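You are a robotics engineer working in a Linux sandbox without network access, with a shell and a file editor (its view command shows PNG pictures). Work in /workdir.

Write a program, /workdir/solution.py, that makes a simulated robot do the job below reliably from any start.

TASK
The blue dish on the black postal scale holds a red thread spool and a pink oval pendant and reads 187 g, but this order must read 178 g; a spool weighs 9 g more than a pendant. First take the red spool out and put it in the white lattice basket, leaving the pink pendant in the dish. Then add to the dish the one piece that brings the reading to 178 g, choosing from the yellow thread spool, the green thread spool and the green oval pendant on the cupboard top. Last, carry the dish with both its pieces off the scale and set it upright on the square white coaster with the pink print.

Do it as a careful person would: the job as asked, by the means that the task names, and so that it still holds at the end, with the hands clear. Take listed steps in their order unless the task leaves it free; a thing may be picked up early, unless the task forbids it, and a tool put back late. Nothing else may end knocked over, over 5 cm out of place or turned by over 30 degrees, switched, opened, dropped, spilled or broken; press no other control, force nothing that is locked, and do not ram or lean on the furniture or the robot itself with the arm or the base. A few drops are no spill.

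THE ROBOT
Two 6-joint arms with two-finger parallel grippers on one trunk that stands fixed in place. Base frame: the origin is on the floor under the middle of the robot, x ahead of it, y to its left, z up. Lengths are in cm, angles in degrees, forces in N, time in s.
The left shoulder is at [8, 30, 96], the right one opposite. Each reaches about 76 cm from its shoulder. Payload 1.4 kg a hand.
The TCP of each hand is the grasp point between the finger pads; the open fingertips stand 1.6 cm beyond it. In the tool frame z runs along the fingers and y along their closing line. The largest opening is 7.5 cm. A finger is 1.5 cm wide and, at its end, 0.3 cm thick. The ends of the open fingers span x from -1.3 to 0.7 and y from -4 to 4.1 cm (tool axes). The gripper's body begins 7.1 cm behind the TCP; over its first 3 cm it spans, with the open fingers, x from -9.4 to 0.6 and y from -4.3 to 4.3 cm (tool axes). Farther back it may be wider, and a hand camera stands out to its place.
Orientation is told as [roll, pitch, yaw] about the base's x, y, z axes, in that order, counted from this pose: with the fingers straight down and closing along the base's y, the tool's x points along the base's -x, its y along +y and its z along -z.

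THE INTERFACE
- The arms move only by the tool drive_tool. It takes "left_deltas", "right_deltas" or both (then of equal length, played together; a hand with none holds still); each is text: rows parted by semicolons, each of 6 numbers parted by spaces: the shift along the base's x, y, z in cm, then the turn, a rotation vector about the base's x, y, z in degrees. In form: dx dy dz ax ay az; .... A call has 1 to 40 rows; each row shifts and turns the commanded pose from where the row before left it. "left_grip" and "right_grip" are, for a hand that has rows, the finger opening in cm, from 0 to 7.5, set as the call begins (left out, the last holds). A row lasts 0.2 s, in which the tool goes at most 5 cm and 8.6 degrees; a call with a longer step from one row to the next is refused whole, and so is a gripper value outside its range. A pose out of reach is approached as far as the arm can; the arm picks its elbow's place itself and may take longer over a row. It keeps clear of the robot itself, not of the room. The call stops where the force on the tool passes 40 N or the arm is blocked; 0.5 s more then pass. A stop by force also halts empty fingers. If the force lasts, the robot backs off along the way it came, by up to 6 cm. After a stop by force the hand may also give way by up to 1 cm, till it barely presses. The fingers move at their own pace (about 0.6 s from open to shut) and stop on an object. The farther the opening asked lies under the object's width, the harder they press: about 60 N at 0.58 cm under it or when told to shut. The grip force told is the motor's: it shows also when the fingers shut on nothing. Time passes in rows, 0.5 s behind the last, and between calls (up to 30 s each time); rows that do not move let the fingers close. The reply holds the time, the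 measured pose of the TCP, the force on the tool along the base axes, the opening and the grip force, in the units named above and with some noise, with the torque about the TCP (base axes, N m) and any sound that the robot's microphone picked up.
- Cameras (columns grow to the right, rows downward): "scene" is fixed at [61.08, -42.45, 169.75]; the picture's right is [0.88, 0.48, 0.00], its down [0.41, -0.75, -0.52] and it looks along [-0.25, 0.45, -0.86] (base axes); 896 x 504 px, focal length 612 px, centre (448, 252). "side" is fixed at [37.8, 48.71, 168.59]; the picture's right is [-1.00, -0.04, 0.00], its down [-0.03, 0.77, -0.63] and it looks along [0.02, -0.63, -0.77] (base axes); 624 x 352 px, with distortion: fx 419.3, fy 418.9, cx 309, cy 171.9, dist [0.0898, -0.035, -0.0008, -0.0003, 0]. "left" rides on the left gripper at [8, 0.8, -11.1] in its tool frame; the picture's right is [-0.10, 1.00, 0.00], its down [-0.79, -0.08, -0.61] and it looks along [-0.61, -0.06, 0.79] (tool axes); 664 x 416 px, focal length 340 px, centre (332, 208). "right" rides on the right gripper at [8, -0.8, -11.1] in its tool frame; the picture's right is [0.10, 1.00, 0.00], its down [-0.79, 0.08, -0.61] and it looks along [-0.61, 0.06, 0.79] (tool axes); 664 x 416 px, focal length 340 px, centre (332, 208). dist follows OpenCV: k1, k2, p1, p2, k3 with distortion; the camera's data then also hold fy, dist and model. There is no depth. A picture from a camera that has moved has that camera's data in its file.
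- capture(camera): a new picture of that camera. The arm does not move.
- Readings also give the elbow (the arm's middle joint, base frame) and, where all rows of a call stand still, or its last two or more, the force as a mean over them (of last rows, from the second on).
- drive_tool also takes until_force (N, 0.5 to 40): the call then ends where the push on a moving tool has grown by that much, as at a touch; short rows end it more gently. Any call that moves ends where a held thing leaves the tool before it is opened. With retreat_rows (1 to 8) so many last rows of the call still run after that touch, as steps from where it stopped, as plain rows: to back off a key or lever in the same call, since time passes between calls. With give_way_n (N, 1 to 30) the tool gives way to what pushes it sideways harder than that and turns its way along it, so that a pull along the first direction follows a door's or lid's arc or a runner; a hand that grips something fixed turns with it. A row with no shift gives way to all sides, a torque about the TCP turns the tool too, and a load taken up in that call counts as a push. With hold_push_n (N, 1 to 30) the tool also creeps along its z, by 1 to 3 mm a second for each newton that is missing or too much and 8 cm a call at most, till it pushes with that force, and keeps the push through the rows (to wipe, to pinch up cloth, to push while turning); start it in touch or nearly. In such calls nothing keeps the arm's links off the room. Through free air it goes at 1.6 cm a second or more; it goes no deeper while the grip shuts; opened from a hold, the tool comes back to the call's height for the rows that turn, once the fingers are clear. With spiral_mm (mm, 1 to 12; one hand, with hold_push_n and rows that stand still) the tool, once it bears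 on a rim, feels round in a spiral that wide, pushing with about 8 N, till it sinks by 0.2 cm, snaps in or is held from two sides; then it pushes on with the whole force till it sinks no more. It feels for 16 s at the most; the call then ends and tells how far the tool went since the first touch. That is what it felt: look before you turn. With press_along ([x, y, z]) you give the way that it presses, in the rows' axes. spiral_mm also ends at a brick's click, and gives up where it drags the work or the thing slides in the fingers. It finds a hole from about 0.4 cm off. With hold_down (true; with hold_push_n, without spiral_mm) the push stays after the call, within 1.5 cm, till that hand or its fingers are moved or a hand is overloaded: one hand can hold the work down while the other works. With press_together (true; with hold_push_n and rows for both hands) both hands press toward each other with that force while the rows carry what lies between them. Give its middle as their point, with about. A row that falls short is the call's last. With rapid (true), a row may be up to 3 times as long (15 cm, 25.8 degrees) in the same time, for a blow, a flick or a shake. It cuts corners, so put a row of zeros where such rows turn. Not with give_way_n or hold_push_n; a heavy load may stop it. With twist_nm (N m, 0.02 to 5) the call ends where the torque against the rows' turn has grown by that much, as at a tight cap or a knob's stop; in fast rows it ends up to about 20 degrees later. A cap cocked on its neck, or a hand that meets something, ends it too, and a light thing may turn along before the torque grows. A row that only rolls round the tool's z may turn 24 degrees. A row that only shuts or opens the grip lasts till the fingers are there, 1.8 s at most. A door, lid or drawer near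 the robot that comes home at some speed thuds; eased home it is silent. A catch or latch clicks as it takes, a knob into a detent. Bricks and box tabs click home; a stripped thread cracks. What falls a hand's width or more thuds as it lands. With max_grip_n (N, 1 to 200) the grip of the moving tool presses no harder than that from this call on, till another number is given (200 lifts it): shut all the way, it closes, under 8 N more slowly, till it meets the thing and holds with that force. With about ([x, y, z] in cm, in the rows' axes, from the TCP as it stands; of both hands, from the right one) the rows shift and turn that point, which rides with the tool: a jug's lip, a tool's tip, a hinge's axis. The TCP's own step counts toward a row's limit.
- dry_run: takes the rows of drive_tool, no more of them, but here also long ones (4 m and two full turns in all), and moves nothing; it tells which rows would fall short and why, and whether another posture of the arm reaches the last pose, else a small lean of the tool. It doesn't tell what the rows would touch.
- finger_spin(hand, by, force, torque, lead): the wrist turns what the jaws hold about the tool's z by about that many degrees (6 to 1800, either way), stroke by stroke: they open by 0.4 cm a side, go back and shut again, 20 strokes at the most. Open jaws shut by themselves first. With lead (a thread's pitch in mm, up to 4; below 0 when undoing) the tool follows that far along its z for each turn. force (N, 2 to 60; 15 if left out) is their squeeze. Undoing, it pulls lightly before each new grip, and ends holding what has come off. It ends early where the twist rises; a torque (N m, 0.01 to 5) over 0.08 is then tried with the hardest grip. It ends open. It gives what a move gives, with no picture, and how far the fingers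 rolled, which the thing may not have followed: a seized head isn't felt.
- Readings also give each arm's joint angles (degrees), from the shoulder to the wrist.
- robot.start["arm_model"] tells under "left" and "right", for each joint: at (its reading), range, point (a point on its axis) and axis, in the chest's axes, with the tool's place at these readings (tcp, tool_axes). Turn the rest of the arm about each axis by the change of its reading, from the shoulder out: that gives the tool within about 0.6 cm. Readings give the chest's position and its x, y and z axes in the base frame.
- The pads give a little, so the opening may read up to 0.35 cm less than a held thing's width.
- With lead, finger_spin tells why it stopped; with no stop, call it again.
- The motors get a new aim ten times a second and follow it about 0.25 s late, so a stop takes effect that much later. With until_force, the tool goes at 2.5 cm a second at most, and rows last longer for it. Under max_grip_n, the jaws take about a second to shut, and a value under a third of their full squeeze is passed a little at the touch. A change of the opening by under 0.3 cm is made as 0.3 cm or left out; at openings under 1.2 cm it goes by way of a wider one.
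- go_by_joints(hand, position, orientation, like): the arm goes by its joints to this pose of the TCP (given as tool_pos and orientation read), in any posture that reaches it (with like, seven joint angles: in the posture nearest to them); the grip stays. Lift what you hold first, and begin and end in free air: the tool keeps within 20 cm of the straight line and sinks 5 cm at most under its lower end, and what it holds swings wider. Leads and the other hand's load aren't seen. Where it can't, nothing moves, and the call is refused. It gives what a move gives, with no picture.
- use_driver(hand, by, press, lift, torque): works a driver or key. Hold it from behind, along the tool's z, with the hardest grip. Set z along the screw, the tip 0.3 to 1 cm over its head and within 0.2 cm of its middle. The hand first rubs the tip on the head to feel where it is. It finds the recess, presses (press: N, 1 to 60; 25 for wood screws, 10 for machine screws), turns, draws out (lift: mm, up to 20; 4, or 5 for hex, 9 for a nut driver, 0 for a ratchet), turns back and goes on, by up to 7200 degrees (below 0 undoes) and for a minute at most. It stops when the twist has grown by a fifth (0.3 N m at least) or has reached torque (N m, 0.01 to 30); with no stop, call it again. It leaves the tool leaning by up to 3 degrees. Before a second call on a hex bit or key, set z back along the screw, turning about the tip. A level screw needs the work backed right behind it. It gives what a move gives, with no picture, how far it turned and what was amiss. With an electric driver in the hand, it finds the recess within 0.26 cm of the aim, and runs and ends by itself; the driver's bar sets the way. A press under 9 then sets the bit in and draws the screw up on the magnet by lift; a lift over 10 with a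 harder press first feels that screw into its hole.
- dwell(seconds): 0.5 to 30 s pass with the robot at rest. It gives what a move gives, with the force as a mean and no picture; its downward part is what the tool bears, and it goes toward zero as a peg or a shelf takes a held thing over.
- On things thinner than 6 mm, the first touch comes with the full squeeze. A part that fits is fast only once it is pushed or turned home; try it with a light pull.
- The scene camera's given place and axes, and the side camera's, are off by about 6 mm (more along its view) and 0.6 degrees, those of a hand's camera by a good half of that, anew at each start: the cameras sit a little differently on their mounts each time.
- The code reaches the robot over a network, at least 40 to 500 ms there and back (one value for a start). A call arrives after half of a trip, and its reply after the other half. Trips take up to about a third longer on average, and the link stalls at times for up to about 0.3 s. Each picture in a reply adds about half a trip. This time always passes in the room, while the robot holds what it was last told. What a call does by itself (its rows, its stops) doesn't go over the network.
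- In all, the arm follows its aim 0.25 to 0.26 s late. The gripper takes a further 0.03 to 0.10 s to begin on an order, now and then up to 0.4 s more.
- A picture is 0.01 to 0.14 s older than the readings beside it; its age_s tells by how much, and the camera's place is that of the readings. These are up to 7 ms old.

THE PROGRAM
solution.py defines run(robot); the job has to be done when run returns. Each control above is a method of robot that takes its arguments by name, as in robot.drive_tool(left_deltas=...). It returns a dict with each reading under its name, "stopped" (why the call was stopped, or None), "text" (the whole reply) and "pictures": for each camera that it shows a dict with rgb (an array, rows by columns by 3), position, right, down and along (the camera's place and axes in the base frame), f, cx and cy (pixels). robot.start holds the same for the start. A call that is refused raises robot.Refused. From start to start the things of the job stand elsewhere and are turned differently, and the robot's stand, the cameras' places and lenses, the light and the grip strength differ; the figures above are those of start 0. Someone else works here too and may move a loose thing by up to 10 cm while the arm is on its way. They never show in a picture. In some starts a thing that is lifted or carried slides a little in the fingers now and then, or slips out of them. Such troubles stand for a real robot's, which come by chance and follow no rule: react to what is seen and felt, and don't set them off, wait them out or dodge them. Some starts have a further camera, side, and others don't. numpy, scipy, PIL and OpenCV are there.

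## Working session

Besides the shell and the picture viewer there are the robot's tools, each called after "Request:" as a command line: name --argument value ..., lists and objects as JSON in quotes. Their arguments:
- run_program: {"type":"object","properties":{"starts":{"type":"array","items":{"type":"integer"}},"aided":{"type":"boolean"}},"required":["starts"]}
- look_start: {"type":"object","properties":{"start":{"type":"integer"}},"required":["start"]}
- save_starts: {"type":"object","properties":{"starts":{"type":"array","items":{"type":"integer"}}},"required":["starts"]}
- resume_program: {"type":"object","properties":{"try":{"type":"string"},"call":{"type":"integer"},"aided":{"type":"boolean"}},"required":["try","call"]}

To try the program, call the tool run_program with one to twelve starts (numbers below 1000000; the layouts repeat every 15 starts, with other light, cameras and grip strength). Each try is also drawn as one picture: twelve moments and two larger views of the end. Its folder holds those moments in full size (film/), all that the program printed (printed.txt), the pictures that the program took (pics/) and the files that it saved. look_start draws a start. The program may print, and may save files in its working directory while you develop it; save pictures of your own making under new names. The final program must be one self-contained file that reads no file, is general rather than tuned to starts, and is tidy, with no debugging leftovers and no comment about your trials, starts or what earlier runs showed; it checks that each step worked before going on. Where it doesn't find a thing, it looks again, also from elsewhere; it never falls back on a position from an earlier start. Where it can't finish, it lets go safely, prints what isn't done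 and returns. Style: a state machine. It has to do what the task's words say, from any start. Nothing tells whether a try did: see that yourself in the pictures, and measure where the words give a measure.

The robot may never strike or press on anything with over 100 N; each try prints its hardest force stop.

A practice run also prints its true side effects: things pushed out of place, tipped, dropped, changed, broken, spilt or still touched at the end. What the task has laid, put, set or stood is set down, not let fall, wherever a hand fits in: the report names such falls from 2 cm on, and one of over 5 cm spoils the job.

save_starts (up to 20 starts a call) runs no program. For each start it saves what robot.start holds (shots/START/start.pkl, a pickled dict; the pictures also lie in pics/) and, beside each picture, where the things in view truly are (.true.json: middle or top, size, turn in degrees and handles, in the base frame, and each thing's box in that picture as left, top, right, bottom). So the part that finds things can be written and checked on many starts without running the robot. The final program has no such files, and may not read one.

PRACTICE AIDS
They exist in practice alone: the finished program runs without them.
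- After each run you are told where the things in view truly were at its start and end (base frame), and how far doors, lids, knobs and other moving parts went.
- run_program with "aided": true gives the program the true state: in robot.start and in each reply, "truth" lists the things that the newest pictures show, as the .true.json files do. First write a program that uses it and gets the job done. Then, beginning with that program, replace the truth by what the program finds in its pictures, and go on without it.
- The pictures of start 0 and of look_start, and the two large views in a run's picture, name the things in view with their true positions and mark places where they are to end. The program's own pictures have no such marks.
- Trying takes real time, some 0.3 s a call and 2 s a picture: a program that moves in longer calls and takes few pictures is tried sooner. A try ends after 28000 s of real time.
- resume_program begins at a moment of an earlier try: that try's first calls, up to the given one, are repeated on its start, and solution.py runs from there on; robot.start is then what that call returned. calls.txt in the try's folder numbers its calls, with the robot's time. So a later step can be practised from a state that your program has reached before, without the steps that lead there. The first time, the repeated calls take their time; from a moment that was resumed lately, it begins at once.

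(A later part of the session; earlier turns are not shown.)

```bash
cd /workdir; grep -v 'twist\|capture\|yellow\|green sp\|until_force\|NOFIT\|lowered' runs/021_start25/log.txt | awk '/DROPPED/{d=1} /^== choose the green/{exit} d' | sed 's/  */ /g' | cut -c1-130 | grep -v ' fit ' | head -44
```

```text
!! DROPPED red spool 0.58 [ 49.43 -13.62 96.51]
!! Setback('dropped')
== recover the red spool in the basket cpu 3.3
== survey the red spool in the basket cpu 3.3
#32 t44.1 r 12 d [-24.72 -9.32 1.49] 15deg -> [ 25.12 -23.08 98.24] F [2.0, 1.3, 1.6] w 7.5 0.0 {'right_grip': 7.5} 
#33 t46.0 r 5 d [ 0.88 -6.92 -0.55] 20deg -> [ 25.85 -30.1 97.8 ] F [-1.3, 1.7, -0.1] w 7.5 0.0 
== choose the red spool in the basket cpu 4.0
== check the red spool in the basket cpu 4.0
#36 t48.6 r 3 d [-0.38 4.69 -0.11] 13deg -> [ 25.27 -25.43 97.65] F [2.7, 0.6, 3.0] w 7.5 0.0 
#37 t51.3 r 10 d [19.69 4.61 0.04] 14deg -> [ 44.8 -20.78 97.82] F [-7.3, -1.5, -3.5] w 7.5 0.0 
== search the red spool in the basket cpu 5.4
#39 t55.1 r 7 d [13.44 0.84 0.4 ] 27deg -> [ 58.23 -19.73 98.38] F [-2.7, -0.4, -0.7] w 7.5 0.0 
== approach the red spool in the basket cpu 5.5
 plan grasp [ 64.06 -19.35 86.89] heading 2 az 10 lean 45
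#41 t57.5 r 3 d [-5.25 0.01 -0.32] 12deg -> [ 53.2 -20.07 97.44] F [6.6, 1.3, 1.5] w 4.19 0.0 {'right_grip': np.float64(4.19996734
 plan grasp [ 64.34 -19.19 87.23] heading 3 az 10 lean 40
#43 t61.7 r 6 d [11.21 -0.2 0.15] 21deg -> [ 64.17 -20.14 98.58] F [-9.2, -0.4, -1.1] w 4.19 0.0 
== take the red spool in the basket cpu 8.2
#63 t90.0 r 13 d [ 4.93 0.17 11.13] 15deg -> [ 65.34 -20.12 90.49] F [7.7, 0.1, 0.8] w 4.19 0.0 
== approach the red spool in the basket cpu 10.9
 plan grasp [ 64.56 -17.69 87.14] heading 1 az 12 lean 41
#64 t92.5 r 5 d [0. 0. 6.78] 9deg -> [ 65.14 -20.09 95.54] F [12.2, -0.7, -0.1] w 4.19 0.0 
#65 t94.2 r 5 d [-9.78 0.25 1.73] 12deg -> [ 55.82 -20.19 98.82] F [6.3, 0.0, 0.1] w 4.19 0.0 
 plan grasp [ 64.73 -17.25 86.95] heading 2 az 12 lean 40
#67 t96.8 r 5 d [ 8.93 2.96 -1.48] 10deg -> [ 64.44 -17.38 97.98] F [-15.1, -3.4, -4.5] w 4.19 0.0 
== take the red spool in the basket cpu 12.2
#78 t111.1 r 1 d [0. 0. 0.] 0deg -> [ 64.72 -17.31 86.72] F [1.3, 0.6, 1.8] w 1.52 59.1 {'right_grip': 0.0} 
#79 t113.0 r 6 d [0.29 0.69 3.5 ] 1deg -> [ 64.69 -17.06 89.25] F [-5.5, -1.3, -1.5] w 1.52 59.6 
== carry the red spool in the basket cpu 13.5
 plan release [ 46.11 -22.43 88.75] heading 2 az 11 lean 45 held [ 1.69 0.03 -0.39] [ -0.3 130.29 1.14] foot [-2.26 -1.12 2.83]
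#81 t122.1 r 4 d [0. 0. 5.02] 3deg -> [ 64.61 -17.05 93.27] F [4.0, 0.4, -0.9] w 1.52 59.4 
#82 t123.0 r 1 d [ 0.09 -0.03 0.99] 1deg -> [ 64.69 -17.14 94.01] F [0.9, 0.0, -1.3] w 1.64 0.6 
#83 t126.1 r 12 d [-17.69 -4.85 0.25] 3deg -> [ 47.09 -21.78 95.3 ] F [4.8, 1.1, 1.7] w 1.52 58.6 
#84 t127.0 r 1 d [-0.09 -0.21 -1.04] 1deg -> [ 46.93 -21.93 94.67] F [-1.3, 1.0, -0.2] w 1.52 58.8 
 plan release [ 47.5 -21.92 88.86] heading 1 az 11 lean 40 held [ 1.74 0. -0.34] [ -0.12 129.52 0.85] foot [-1.57 -1.04 3.01]
== set_down the red spool in the basket cpu 27.8
#86 t136.0 r 4 d [1.39 0.57 0. ] 6deg -> [ 48.32 -21.65 94.65] F [-6.6, -1.8, -1.4] w 1.52 58.7 
 plan release [ 46.74 -24.09 89.28] heading -29 az 8 lean 39 held [ 1.75 -0.01 -0.31] [ -0.01 129.02 0.64] foot [-2.19 -2.54 3.41]
#90 t150.1 r 16 d [-0.8 -1.9 0.36] 30deg -> [ 47.44 -23.15 92.96] F [-3.9, -1.4, -0.8] w 1.52 58.5 
#97 t157.8 r 1 d [0. 0. 0.] 0deg -> [ 46.78 -24.1 88.53] F [-0.9, -0.1, 0.9] w 2.6 0.0 {'right_grip': 2.5700000000000003} 
#98 t160.0 r 7 d [0.18 0.06 4.32] 1deg -> [ 46.65 -24.11 91.73] F [1.0, 0.0, -2.6] w 2.6 0.1 
#99 t161.5 r 4 d [0. 0. 5.59] 0deg -> [ 46.75 -24.09 97.27] F [-0.3, -0.9, -2.7] w 2.6 0.3 
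== check the red spool in the basket cpu 35.5
#100 t164.4 r 11 d [-1.81 3.6 0.05] 49deg -> [ 44.93 -20.42 98.39] F [-0.5, -0.3, 0.1] w 7.5 0.0 {'right_grip': 7.5} 
```

```bash
cd /workdir && ls && cat build.sh && wc -l dev/p1.py dev/p2.py dev/hook.py && cat dev/p1.py
```

```text
__pycache__
build.sh
dev
pics
runs
shots
solution.py
start0
summ.py
#!/bin/sh
# build.sh [dev] ['"red spool","dish"']  (second argument: things to drop on purpose, dev only)
cd /workdir; cat dev/p1.py dev/p2.py > dev/sol.py; cp dev/sol.py solution.py
[ "$1" = dev ] && sed "s/^_FAULTS = ()/_FAULTS = [$2]/" dev/hook.py >> solution.py
python -m py_compile solution.py && echo built $1 $2
  577 dev/p1.py
 1010 dev/p2.py
   95 dev/hook.py
 1682 total
"""Swap the red spool in the dish for the green pendant, then move the dish to the coaster.

The fixed cameras give the rough places of things. Before each grasp and each release the
hand's camera fits the outline of the thing, which gives its pose relative to the fingers
however far the arm is from its readings. Lengths are in cm, angles in degrees.
"""
from dataclasses import dataclass, replace
from enum import Enum, auto
from functools import partial
from typing import Callable

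import cv2
import numpy as np
from scipy.ndimage import map_coordinates, uniform_filter1d
from scipy.spatial.transform import Rotation

TOP = 85.0                                  # height of the cupboard top
AREA = np.array([[20.0, -45.0], [75.0, 50.0]])      # the part of it that is searched
UP = np.array([0.0, 0.0, 1.0])


# ---------------------------------------------------------------------------- geometry

def unit(v):
    return v / (np.linalg.norm(v, axis=-1, keepdims=True) + 1e-12)


def turn(vector):
    return Rotation.from_rotvec(vector, degrees=True).as_matrix()


def turn_vector(matrix):
    return Rotation.from_matrix(matrix).as_rotvec(degrees=True)


def yaw(angle):
    return turn(angle * UP)


def bearing(v):
    return np.degrees(np.arctan2(v[1], v[0]))


def level(angle):
    """The level unit vector with this bearing."""
    return yaw(angle)[:, 0]


def lean(axis):
    """The angle between an axis and the vertical."""
    return np.degrees(np.arccos(np.clip(axis[2], -1, 1)))


def righting(axis):
    """The smallest turn that makes an axis point up."""
    return turn(unit(np.cross(axis, UP)) * lean(axis))


def gap(a, b):
    """The level distance between two points."""
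    return float(np.linalg.norm(a[:2] - b[:2]))


def ring(radius, z, count):
    angles = np.linspace(0, 2 * np.pi, count, endpoint=False)
    return np.c_[radius * np.cos(angles), radius * np.sin(angles), np.full(count, z)]


def grid(half_x, half_y, step):
    x, y = np.meshgrid(np.arange(-half_x, half_x + 1e-6, step),
                       np.arange(-half_y, half_y + 1e-6, step))
    return np.c_[x.ravel(), y.ravel(), np.zeros(x.size)]


@dataclass(frozen=True)
class Pose:
    p: np.ndarray
    R: np.ndarray

    def __matmul__(self, other):
        return Pose(self.place(other.p), self.R @ other.R)

    def place(self, points):
        return np.asarray(points) @ self.R.T + self.p

    def local(self, points):
        return (points - self.p) @ self.R

    def inverse(self):
        return Pose(-self.p @ self.R, self.R.T)

    def shifted(self, shift):
        return Pose(self.p + shift, self.R)

    def turned(self, matrix):
        return Pose(self.p, matrix @ self.R)

    def at_height(self, z):
        return self.shifted((z - self.p[2]) * UP)

    def toward(self, other, share):
        rest = turn_vector(other.R @ self.R.T)
        return self.shifted(share * (other.p - self.p)).turned(turn(share * rest))

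    @property
    def axis(self):
        return self.R[:, 2]


def upright(point, angle=0.0):
    return Pose(np.array(point, float), yaw(angle))


def pinned(local, point, R):
    """The pose with this orientation that brings a place in its own frame to the point."""
    return Pose(point - R @ local, R)


# ---------------------------------------------------------------------------- the things

@dataclass(frozen=True)
class Contour:
    """Points of an outline, its direction there, and the way that the channel falls.

    With a width it is a bright band instead of an edge.
    """
    points: np.ndarray
    along: np.ndarray
    out: np.ndarray
    channel: str
    width: float = 0.0

    def where(self, keep):
        return replace(self, points=self.points[keep], along=self.along[keep], out=self.out[keep])

    def facing(self, eye):
        return ((eye - self.points) * self.out).sum(1) > 0


def circle(radius, z, channel, count, width=0.0):
    out = ring(1.0, 0.0, count)
    return Contour(ring(radius, z, count), np.cross(UP, out), out, channel, width)


def line(a, b, out, channel, count, width=0.0):
    along = unit(np.subtract(b, a))
    return Contour(np.linspace(a, b, count), np.tile(along, (count, 1)),
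                   np.tile(out, (count, 1)), channel, width)


def rectangle(half, z, corner, channel, width=0.0):
    sides = []
    for k, out in enumerate(ring(1.0, 0.0, 4)):
        middle = out * half[k % 2] + z * UP
        reach = half[1 - k % 2] - corner
        span = np.cross(UP, out) * reach
        sides.append(line(middle - span, middle + span, out, channel, int(5 * reach), width))
    return sides


def silhouette(radius, low, high, channel, count, eye):
    """The outline of a flat upright cylinder seen from above."""
    top, foot = circle(radius, high, channel, count), circle(radius, low, channel, count)
    return [top.where(~top.facing(eye)), foot.where(foot.facing(eye))]


@dataclass(frozen=True, eq=False)
class Kind:
    """A thing's model. Its origin is in the middle of its foot and its z points up."""
    name: str
    height: float
    radius: float
    top: Callable               # (x, y, margin) -> height of its upper side, grown by the margin
    outline: Callable = None    # eye -> contours
    hue: tuple = None           # where a patch of colour tells its place
    turns: range = range(1)     # the bearings in which it looks different
    sure: float = 0.6           # share of its outline that has to show
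    floor: float = None         # height at which it bears other things
    profile: tuple = None       # (radius, height) of its outside, unless it is a cylinder

    @property
    def middle(self):
        return self.height / 2 * UP

    @property
    def hull(self):
        profile = self.profile or ((self.radius, 0), (self.radius, self.height))
        return np.vstack([ring(radius, z, 24) for radius, z in profile] + [np.zeros((1, 3))])


def round_top(radius, height):
    return lambda x, y, margin: np.where(np.hypot(x, y) < radius + margin, height, -np.inf)


DISH_RIM, DISH_HEIGHT, DISH_WALL, DISH_SLOPE = 6.15, 5.1, 0.35, 15.0
DISH_OUTSIDE = ((3.7, 0.0), (5.3, 1.7), (DISH_RIM, DISH_HEIGHT))       # radius, height
DISH_INSIDE = ((3.5, 0.35), (4.95, 1.85), (DISH_RIM - DISH_WALL, DISH_HEIGHT))
BASKET_HALF, BASKET_HEIGHT, BASKET_WALL, BASKET_FLOOR = np.array([6.25, 4.25]), 6.0, 0.4, 0.3
SCALE_HALF, SCALE_HEIGHT, TARE_BUTTON = np.array([11.0, 8.5]), 1.8, np.array([8.6, 5.5])
SPOOL_RADIUS, SPOOL_HEIGHT, FLANGE, THREAD_RADIUS, THREAD_END = 1.4, 4.3, 0.3, 1.22, 0.68
PENDANT_RADIUS, PENDANT_EDGE, PENDANT_HEIGHT, DOME_RADIUS = 1.7, 0.7, 0.9, 1.5
LOOP_PLACE, LOOP_RADIUS = np.array([2.25, 0.0, 0.35]), 0.55


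def scale_top(x, y, margin):
    """The button counts as a bump to keep off, at both ends as the outline doesn't tell them apart."""
    beyond = np.maximum(abs(x) - SCALE_HALF[0], abs(y) - SCALE_HALF[1])
    button = np.hypot(*(np.sign(x) * v - at for v, at in zip((x, y), TARE_BUTTON)))
    return np.select([button < 1.1 + margin, beyond < margin], [SCALE_HEIGHT + 0.5, SCALE_HEIGHT], -np.inf)


def dish_top(x, y, margin):
    radius = np.hypot(x, y)
    inside = np.interp(radius + margin, *zip(*DISH_INSIDE))
    return np.where(radius < DISH_RIM + margin, inside, -np.inf)


def dish_outline(eye):
    """The rim's outer edge, but its inner edge where the outside of the wall shows below it."""
    rim = circle(DISH_RIM, DISH_HEIGHT, "blue", 90)
    lip = circle(DISH_RIM - DISH_WALL, DISH_HEIGHT, "dark", 90)
    near = replace(rim, out=rim.out - 0.7 * UP).facing(eye)
    return [rim.where(~near), lip.where(near)]


def basket_top(x, y, margin):
    beyond = np.maximum(abs(x) - BASKET_HALF[0], abs(y) - BASKET_HALF[1])
    return np.select([beyond < -BASKET_WALL - margin, beyond < margin],
                     [BASKET_FLOOR, BASKET_HEIGHT], -np.inf)


def spool_outline(channel, eye):
    contours, off = [], np.hypot(eye[0], eye[1])
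    thread = [THREAD_END + 0.1, SPOOL_HEIGHT - THREAD_END - 0.1]
    for end, (z, out) in enumerate(((0.0, -UP), (SPOOL_HEIGHT, UP))):
        beyond = (eye - z * UP) @ out
        if beyond > 0:
            face = circle(SPOOL_RADIUS, z, "white", 28)
            contours += [face.where(~face.facing(eye)), circle(0.33, z + 0.03 * out[2], "dark", 10)]
            thread[end] -= out[2] * min(0.65 * beyond / off, 2.0)
        radius, depth = (SPOOL_RADIUS, FLANGE) if beyond > 0 else (THREAD_RADIUS, THREAD_END)
        edge = circle(radius, z - depth * out[2], channel, 32)
        edge = edge.where(edge.out @ unit(eye * [1, 1, 0]) > 0.4)
        contours.append(replace(edge, out=np.tile(out, (len(edge.out), 1))))
    if off > 2 * SPOOL_RADIUS:
        for side in (-1, 1):
            out = level(bearing(eye) + side * np.degrees(np.arccos(THREAD_RADIUS / off)))
            contours.append(line(*(THREAD_RADIUS * out + z * UP for z in thread), out, channel, 12))
    return contours


def pendant_outline(channel):
    return lambda eye: ([circle(DOME_RADIUS, PENDANT_EDGE, channel, 40)]
                        + silhouette(PENDANT_RADIUS, 0.0, PENDANT_EDGE, "gold", 32, eye))


def pendant_top(x, y, margin):
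    return np.maximum(round_top(PENDANT_RADIUS, PENDANT_HEIGHT)(x, y, margin),
                      round_top(LOOP_RADIUS, 0.5)(x - LOOP_PLACE[0], y, margin))


def tape(name, height, channel):
    return Kind(name, height, 2.4, round_top(2.4, height),
                lambda eye: [circle(1.95, height, channel, 36, width=0.9)], sure=0.4)


def spool(name, channel, hue):
    return Kind(name, SPOOL_HEIGHT, SPOOL_RADIUS, round_top(SPOOL_RADIUS + 0.5, SPOOL_HEIGHT),
                partial(spool_outline, channel), hue=hue, sure=0.55)


DISH = Kind("dish", DISH_HEIGHT, DISH_RIM, dish_top, dish_outline,
            floor=DISH_INSIDE[0][1], profile=DISH_OUTSIDE)
SCALE = Kind("scale", SCALE_HEIGHT, 8.5, scale_top,
             lambda eye: rectangle(SCALE_HALF, 1.5, 2.0, "dark"),
             turns=range(0, 180, 4), sure=0.45, floor=SCALE_HEIGHT)
BASKET = Kind("basket", BASKET_HEIGHT, 4.25, basket_top,
              lambda eye: rectangle(BASKET_HALF - BASKET_WALL / 2, BASKET_HEIGHT - 0.1, 0.4,
                                    "lilac", BASKET_WALL),
              turns=range(0, 180, 4), sure=0.68, floor=BASKET_FLOOR)
COASTER = Kind("coaster", 0.4, 4.75, round_top(5.3, 0.4),
               lambda eye: [circle(4.03, 0.4, "ink", 72, width=0.12)], floor=0.4)
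SPOOL = spool("red spool", "red", (346, 372))
GREEN_PENDANT = Kind("green pendant", PENDANT_EDGE, PENDANT_RADIUS, pendant_top,
                     pendant_outline("green"), hue=(148, 182))
PINK_PENDANT = Kind("pink pendant", PENDANT_EDGE, PENDANT_RADIUS, pendant_top,
                    pendant_outline("red"), hue=(320, 345))
PENDANT_BACK = Kind("pendant that lies face down", PENDANT_HEIGHT, PENDANT_RADIUS, pendant_top,
                    partial(silhouette, PENDANT_RADIUS, PENDANT_HEIGHT - PENDANT_EDGE, PENDANT_HEIGHT,
                            "gold", 48), hue=(34, 56), sure=0.8)
TAPES = (tape("purple tape", 3.0, "purple"), tape("pink tape", 1.5, "lilac"))
SPARE_SPOOLS = (spool("yellow spool", "gold", (40, 56)), spool("green spool", "green", (105, 146)))


# ---------------------------------------------------------------------------- the hand's shape

FINGER_BACK = 0.7
FINGER = np.array([                 # sections: z, x of the flaring edge, thickness
    [1.6, -0.5, 0.3], [0.35, -1.55, 0.4], [-1.15, -2.6, 0.65], [-2.8, -3.9, 1.3], [-4.4, -7.0, 1.95],
    [-5.2, -9.0, 2.2], [-7.1, -9.4, 2.2]])
FINGER_SEEN_OUTER = np.array([      # a finger's outline as its camera sees it, y from the pad
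    [0.7, 0.26, 1.0], [0.7, 0.44, 0.1], [0.7, 0.65, -1.15], [0.7, 1.3, -2.8], [0.7, 1.96, -4.4]])
FINGER_SEEN_INNER = np.array([[0.3, 0, 1.46], [-0.45, 0, 1.46], [-1.5, 0, 0.36], [-2.5, 0, -1.12],
                              [-3.4, 0, -2.57]])
FINGER_SEEN_TIP = np.array([[0.7, 0.04, 1.29], [0.7, 0.17, 1.29]])
CAMERA_PLACE, CAMERA_RADIUS = np.array([8.0, 0.0, -11.1]), 2.0
WRIST = np.array([0.0, 0.0, -20.0])
WIDE, SHUT = 7.5, 0.15              # openings


def on_finger(points, opening, side):
    return (points + [0, opening / 2, 0]) * [1, side, 1]


def finger_points(z_values):
    flare, thick = (np.interp(z_values, FINGER[::-1, 0], FINGER[::-1, k]) for k in (1, 2))
    return np.vstack([np.c_[FINGER_BACK + share * (flare - FINGER_BACK), y * thick, z_values]
                      for share in (0, 0.5, 1) for y in (0, 1)])


def hand_points(opening):
    """Points on the surface of the fingers and the camera, in the tool frame."""
    finger = finger_points(np.r_[np.arange(1.6, -3, -0.4), np.arange(-3, -7.2, -1.0)])
    camera = CAMERA_PLACE + CAMERA_RADIUS * np.vstack([np.eye(3), -np.eye(3)])
    palm = np.linspace([FINGER_BACK, -4.3, -7.1], [FINGER_BACK, 4.3, -7.1], 7)
    return np.vstack([on_finger(finger, opening, side) for side in (-1, 1)] + [camera, palm])


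def finger_outline(opening):
    contours = []
    for side in (-1, 1):
        for chain, out in ((FINGER_SEEN_OUTER, [0, side, 0]), (FINGER_SEEN_INNER, [0, -side, 0]),
                           (FINGER_SEEN_TIP, [1, 0, 1])):
            corners = on_finger(chain, opening, side)
            contours += [line(a, b, out, "dark", 5) for a, b in zip(corners, corners[1:])]
    return contours


# ---------------------------------------------------------------------------- seeing

class View:
    """One picture, free of distortion and colour cast, and the camera that took it."""

    def __init__(self, picture, camera=None):
        self.camera = camera or camera_of(picture)
        self.f = np.array([picture["f"], picture.get("fy", picture["f"])])
        self.centre = np.array([picture["cx"], picture["cy"]]) - 0.5
        rgb = picture["rgb"]
        if "dist" in picture:
            lens = np.vstack([np.c_[np.diag(self.f), self.centre], UP])
            rgb = cv2.undistort(rgb, lens, np.array(picture["dist"], float))
        self.size = np.array(rgb.shape[1::-1])
        self.hidden = np.zeros(rgb.shape[:2], np.uint8)
        image = cv2.GaussianBlur(rgb.astype(np.float32), (0, 0), 0.7)
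        image /= self._white(image)
        self.hsv = cv2.cvtColor(image, cv2.COLOR_RGB2HSV)
        r, g, b = cv2.split(image)
        grey = (r + g + b) / 3
        vivid = np.clip(5 * self.hsv[..., 1] - 1, 0, 1)
        paper = cv2.erode(((vivid < 0.5) & (grey > 0.45)).astype(np.uint8), np.ones((3, 3)))
        self.channels = {
            "blue": 3 * (b - r), "red": 2 * (r - g), "green": 2 * (g - r), "gold": 1.5 * (g - b),
            "purple": 3 * (np.minimum(r, b) - g) * vivid, "ink": 5 * (r - g) * paper,
            "lilac": (grey + 2 * (b - g)) * (1 - vivid), "white": image.min(axis=2), "dark": -grey}

    def _white(self, image):
        """The colour of the bare cupboard top."""
        uv = self.project(grid(18, 38, 1.0) + [52, 0, TOP])
        colours = image[tuple(uv[self.shows(uv)].astype(int).T[::-1])]
        if len(colours) < 100:
            colours = image.reshape(-1, 3)[::50]
        grey = colours.mean(1)
        plain = (np.ptp(colours, axis=1) < 0.35 * grey) & (grey > 0.6 * np.percentile(grey, 92))
        return np.median(colours[plain] if plain.sum() > 20 else colours, axis=0) + 1e-3

    def project(self, points):
        q = self.camera.local(points)
        return self.centre + self.f * q[..., :2] / np.maximum(q[..., 2:], 0.1)

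    def slope(self, points, normals):
        """How far each point's image goes along its normal for a cm along x, y and z."""
        q = self.camera.local(points)
        across = normals * self.f / q[:, 2:]
        return np.c_[across, -(across * q[:, :2]).sum(1) / q[:, 2]] @ self.camera.R.T

    def pixels_per_cm(self, point):
        return self.f[0] / max(self.camera.local(point)[2], 3.0)

    def on_level(self, uv, z):
        ray = self.camera.R @ np.r_[(uv - self.centre) / self.f, 1]
        return self.camera.p + ray * (z - self.camera.p[2]) / min(ray[2], -1e-3)

    def shows(self, uv):
        inside = ((uv > 3) & (uv < self.size - 4)).all(axis=-1)
        inside[inside] = self.hidden[tuple(uv[inside].astype(int).T[::-1])] == 0
        return inside

    def sample(self, channel, uv):
        return map_coordinates(self.channels[channel], [uv[..., 1], uv[..., 0]], order=1,
                               mode="nearest")

    def coloured(self, hues):
        """The mask of what has a hue in this range."""
        hue, saturation, value = cv2.split(self.hsv)
        return (((hue - hues[0]) % 360 < hues[1] - hues[0]) & (saturation > 0.3)
                & (saturation * value > 0.07) & (self.hidden == 0)).astype(np.uint8)

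    def shape(self, points):
        """The mask of the convex body with these corners."""
        mask = np.zeros_like(self.hidden)
        corners = np.clip(self.project(points), -5000, 5000).round().astype(np.int32)
        return cv2.fillConvexPoly(mask, cv2.convexHull(corners), 1)

    def without(self, mask):
        """The same view with more of it hidden."""
        view = object.__new__(View)
        view.__dict__.update(self.__dict__, hidden=self.hidden | mask)
        return view

    def without_hand(self, tool, opening):
        bodies = [on_finger(finger_points(np.array(z)), opening, side)
                  for side in (-1, 1) for z in ([0.9, -1.0], [-1.0, -3.4], [-3.4, -7.1])]
        bodies.append([[x, y, z] for x in (-9.4, 0.7) for y in (-6, 6) for z in (-5.9, -12)])
        mask = np.max([self.shape(tool.place(body)) for body in bodies], axis=0)
        return self.without(cv2.dilate(mask, np.ones((5, 5))))

    def without_dish(self, dish, look_into):
        mask = self.shape(dish.place(DISH.hull))
        if look_into:
            mask &= 1 - self.shape(dish.place(ring(*DISH_INSIDE[-1], 32)))
        return self.without(mask)


def camera_of(picture):
    axes = np.array([picture["right"], picture["down"], picture["along"]]).T
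    return Pose(np.array(picture["position"], float), Rotation.from_matrix(axes).as_matrix())


@dataclass(frozen=True)
class Sighting:
    pose: Pose
    share: float        # of the outline in view, the part that the picture confirms
    shown: float        # the part of the outline that is in view

    @property
    def merit(self):
        return self.share * min(1.0, 0.5 + self.shown)


def match(view, contours, pose, reach):
    """Find the picture's edges within reach (pixels) of the contours of a thing at this pose."""
    offsets = np.linspace(-reach, reach, 2 * int(min(4 * reach, 30)) + 1)
    found, shown, total = [np.zeros((0, 7))], 0, 0
    for contour in contours:
        total += len(contour.points)
        contour = contour.where(view.shows(view.project(pose.place(contour.points))))
        if not len(contour.points):
            continue
        shown += len(contour.points)
        uv, ahead, outside = (view.project(pose.place(contour.points + 0.01 * step))
                              for step in (0, contour.along, contour.out))
        normals = unit((ahead - uv)[:, ::-1] * [1, -1])
        outward = ((outside - uv) * normals).sum(1) / 0.01
        normals *= np.sign(outward)[:, None]

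        def fall(at):
            inner, outer = (view.sample(contour.channel, uv[:, None] + normals[:, None]
                                        * (offsets + at + side)[..., None]) for side in (-1, 1))
            return inner - outer

        if contour.width:
            half = np.maximum(abs(outward) * contour.width / 2, 1.0)[:, None]
            a, b = fall(half), -fall(-half)
            response = uniform_filter1d(np.minimum(a, b) + (a + b) / 4, 3, axis=0)
        else:
            response = fall(0.0)
        best = (response * (1 - 0.3 * (offsets / reach) ** 2)).argmax(1)
        good = (response.max(1) > 0.06) & (best > 0) & (best < len(offsets) - 1)
        found.append(np.c_[contour.points, uv + normals * offsets[best, None], normals][good])
    return np.split(np.vstack(found), [3, 5], axis=1), shown, total


def fit(view, outline, seed, doubt, reach, pivot=np.zeros(3)):
    """Fit a thing's pose to the picture.

    doubt: how far the seed's pivot may be off in x, y, z and about them; reach: how far to search.
    """
    pose, prior = seed, 1 / np.square(doubt)
    first = reach * view.pixels_per_cm(seed.p)
    for pixels in np.maximum([first, first / 1.6, first / 2.5, first / 4, 3, 2.5], 2.5):
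        contours = outline(pose.local(view.camera.p))
        (points, uv, normals), shown, total = match(view, contours, pose, pixels)
        if len(points) < 8:
            return None
        placed, centre = pose.place(points), pose.place(pivot)
        error = miss = ((view.project(placed) - uv) * normals).sum(1)
        slope = view.slope(placed, normals)
        jacobian = np.c_[slope, np.radians(np.cross(placed - centre, slope))]
        strayed = np.r_[centre - seed.place(pivot), turn_vector(pose.R @ seed.R.T)]
        for _ in range(4):
            weight = 0.4 / ((pixels / 5) ** 2 + error ** 2)
            step = -np.linalg.solve(jacobian.T * weight @ jacobian + np.diag(prior),
                                    jacobian.T @ (weight * miss) + prior * strayed)
            error = miss + jacobian @ step
        pose = pinned(pivot, centre + step[:3], turn(step[3:]) @ pose.R)
    if (strayed ** 2 * prior).max() > 16:
        return None
    return Sighting(pose, (abs(error) < 1.2).sum() / shown, shown / total)


def best_fit(view, kind, seeds, doubt, reach, least_shown=0.3, pivot=np.zeros(3)):
    """The best fit from any of the seeds, or None if the picture doesn't bear it out."""
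    fits = [fit(view, kind.outline, seed, doubt, reach, pivot) for seed in seeds]
    fits = [f for f in fits if f and f.share >= kind.sure and f.shown >= least_shown]
    return max(fits, key=lambda f: f.merit, default=None)


def outline_places(view, kind, foot, area, count=4):
    """Upright poses at which the picture, seen from above, is most like a thing's flat outline."""
    cell = 0.2
    contours = kind.outline(100 * UP)
    points, out = (np.vstack([getattr(c, part) for c in contours]) for part in ("points", "out"))
    width, radius = contours[0].width, int(np.hypot(*points[:, :2].T).max() / cell) + 6
    xs, ys = (np.arange(low - radius * cell, high + radius * cell, cell) for low, high in area.T)
    plane = np.stack(np.broadcast_arrays(xs[:, None], ys, foot + points[0, 2]), axis=-1)
    uv = view.project(plane)
    flat, shows = view.sample(contours[0].channel, uv), view.shows(uv)
    if width:
        size = 2 * int(width / cell / 2) + 5
        flat = np.clip(cv2.morphologyEx(flat, cv2.MORPH_TOPHAT, np.ones((size, size))), 0, 0.2)
        strokes = ((0.0, 1.0), (-width - 0.5, -0.5), (width + 0.5, -0.5))
    else:
        flat = np.clip(flat, -0.6, 0.4)
        strokes = ((-0.3, 1.0), (0.4, -1.0))
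    if shows.sum() < 100:
        return []
    flat = cv2.GaussianBlur(np.where(shows, flat, np.median(flat[shows])), (0, 0), 1.0)
    scores = []
    for angle in kind.turns:
        pattern = np.zeros((2 * radius + 1, 2 * radius + 1), np.float32)
        for offset, weight in strokes:
            cells = ((points + offset * out) @ yaw(angle).T / cell).round().astype(int) + radius
            np.add.at(pattern, tuple(np.clip(cells[:, :2], 0, 2 * radius).T), weight)
        scores.append(cv2.matchTemplate(flat.astype(np.float32), pattern, cv2.TM_CCORR))
    score, angles = np.max(scores, axis=0), np.argmax(scores, axis=0)
    places = []
    for _ in range(count):
        i, j = np.unravel_index(score.argmax(), score.shape)
        places.append(upright([xs[i + radius], ys[j + radius], foot], kind.turns[angles[i, j]]))
        score[max(i - 4, 0):i + 5, max(j - 4, 0):j + 5] = -np.inf
    return places


def colour_places(view, kind, ground):
    """Upright poses under the patches that have a thing's colour and size, the largest first."""
    mask = cv2.morphologyEx(view.coloured(kind.hue), cv2.MORPH_OPEN, np.ones((2, 2)))
    _, _, stats, centres = cv2.connectedComponentsWithStats(mask)
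    places = []
    for pixels, centre in zip(stats[1:, cv2.CC_STAT_AREA], centres[1:]):
        rise = max(kind.height / 2, 0.7)
        point = view.on_level(centre, TOP + 1 + rise)
        foot = ground(kind, point)
        point = view.on_level(centre, foot + rise)
        size = pixels / view.pixels_per_cm(point) ** 2
        if pixels >= 10 and 0.6 < size < 20 and ((AREA[0] < point[:2]) & (point[:2] < AREA[1])).all():
            places.append((size, upright([*point[:2], foot])))
    return [pose for _, pose in sorted(places, key=lambda place: -place[0])]


def with_loop(view, pose):
    """A pendant's pose, turned so that its x points at the loop."""
    angles = np.arange(0, 360, 5)
    loop = ring(0.4, 0.0, 10) + LOOP_PLACE
    uv = view.project(pose.place(np.array([loop @ yaw(angle).T for angle in angles])))
    body = view.without(view.shape(pose.place(GREEN_PENDANT.hull * [1.03, 1.03, 1])))
    gold = np.where(body.shows(uv), view.sample("gold", uv), 0.08).mean(axis=1)
    return pose @ upright([0, 0, 0], angles[uniform_filter1d(gold, 3, mode="wrap").argmax()])
```

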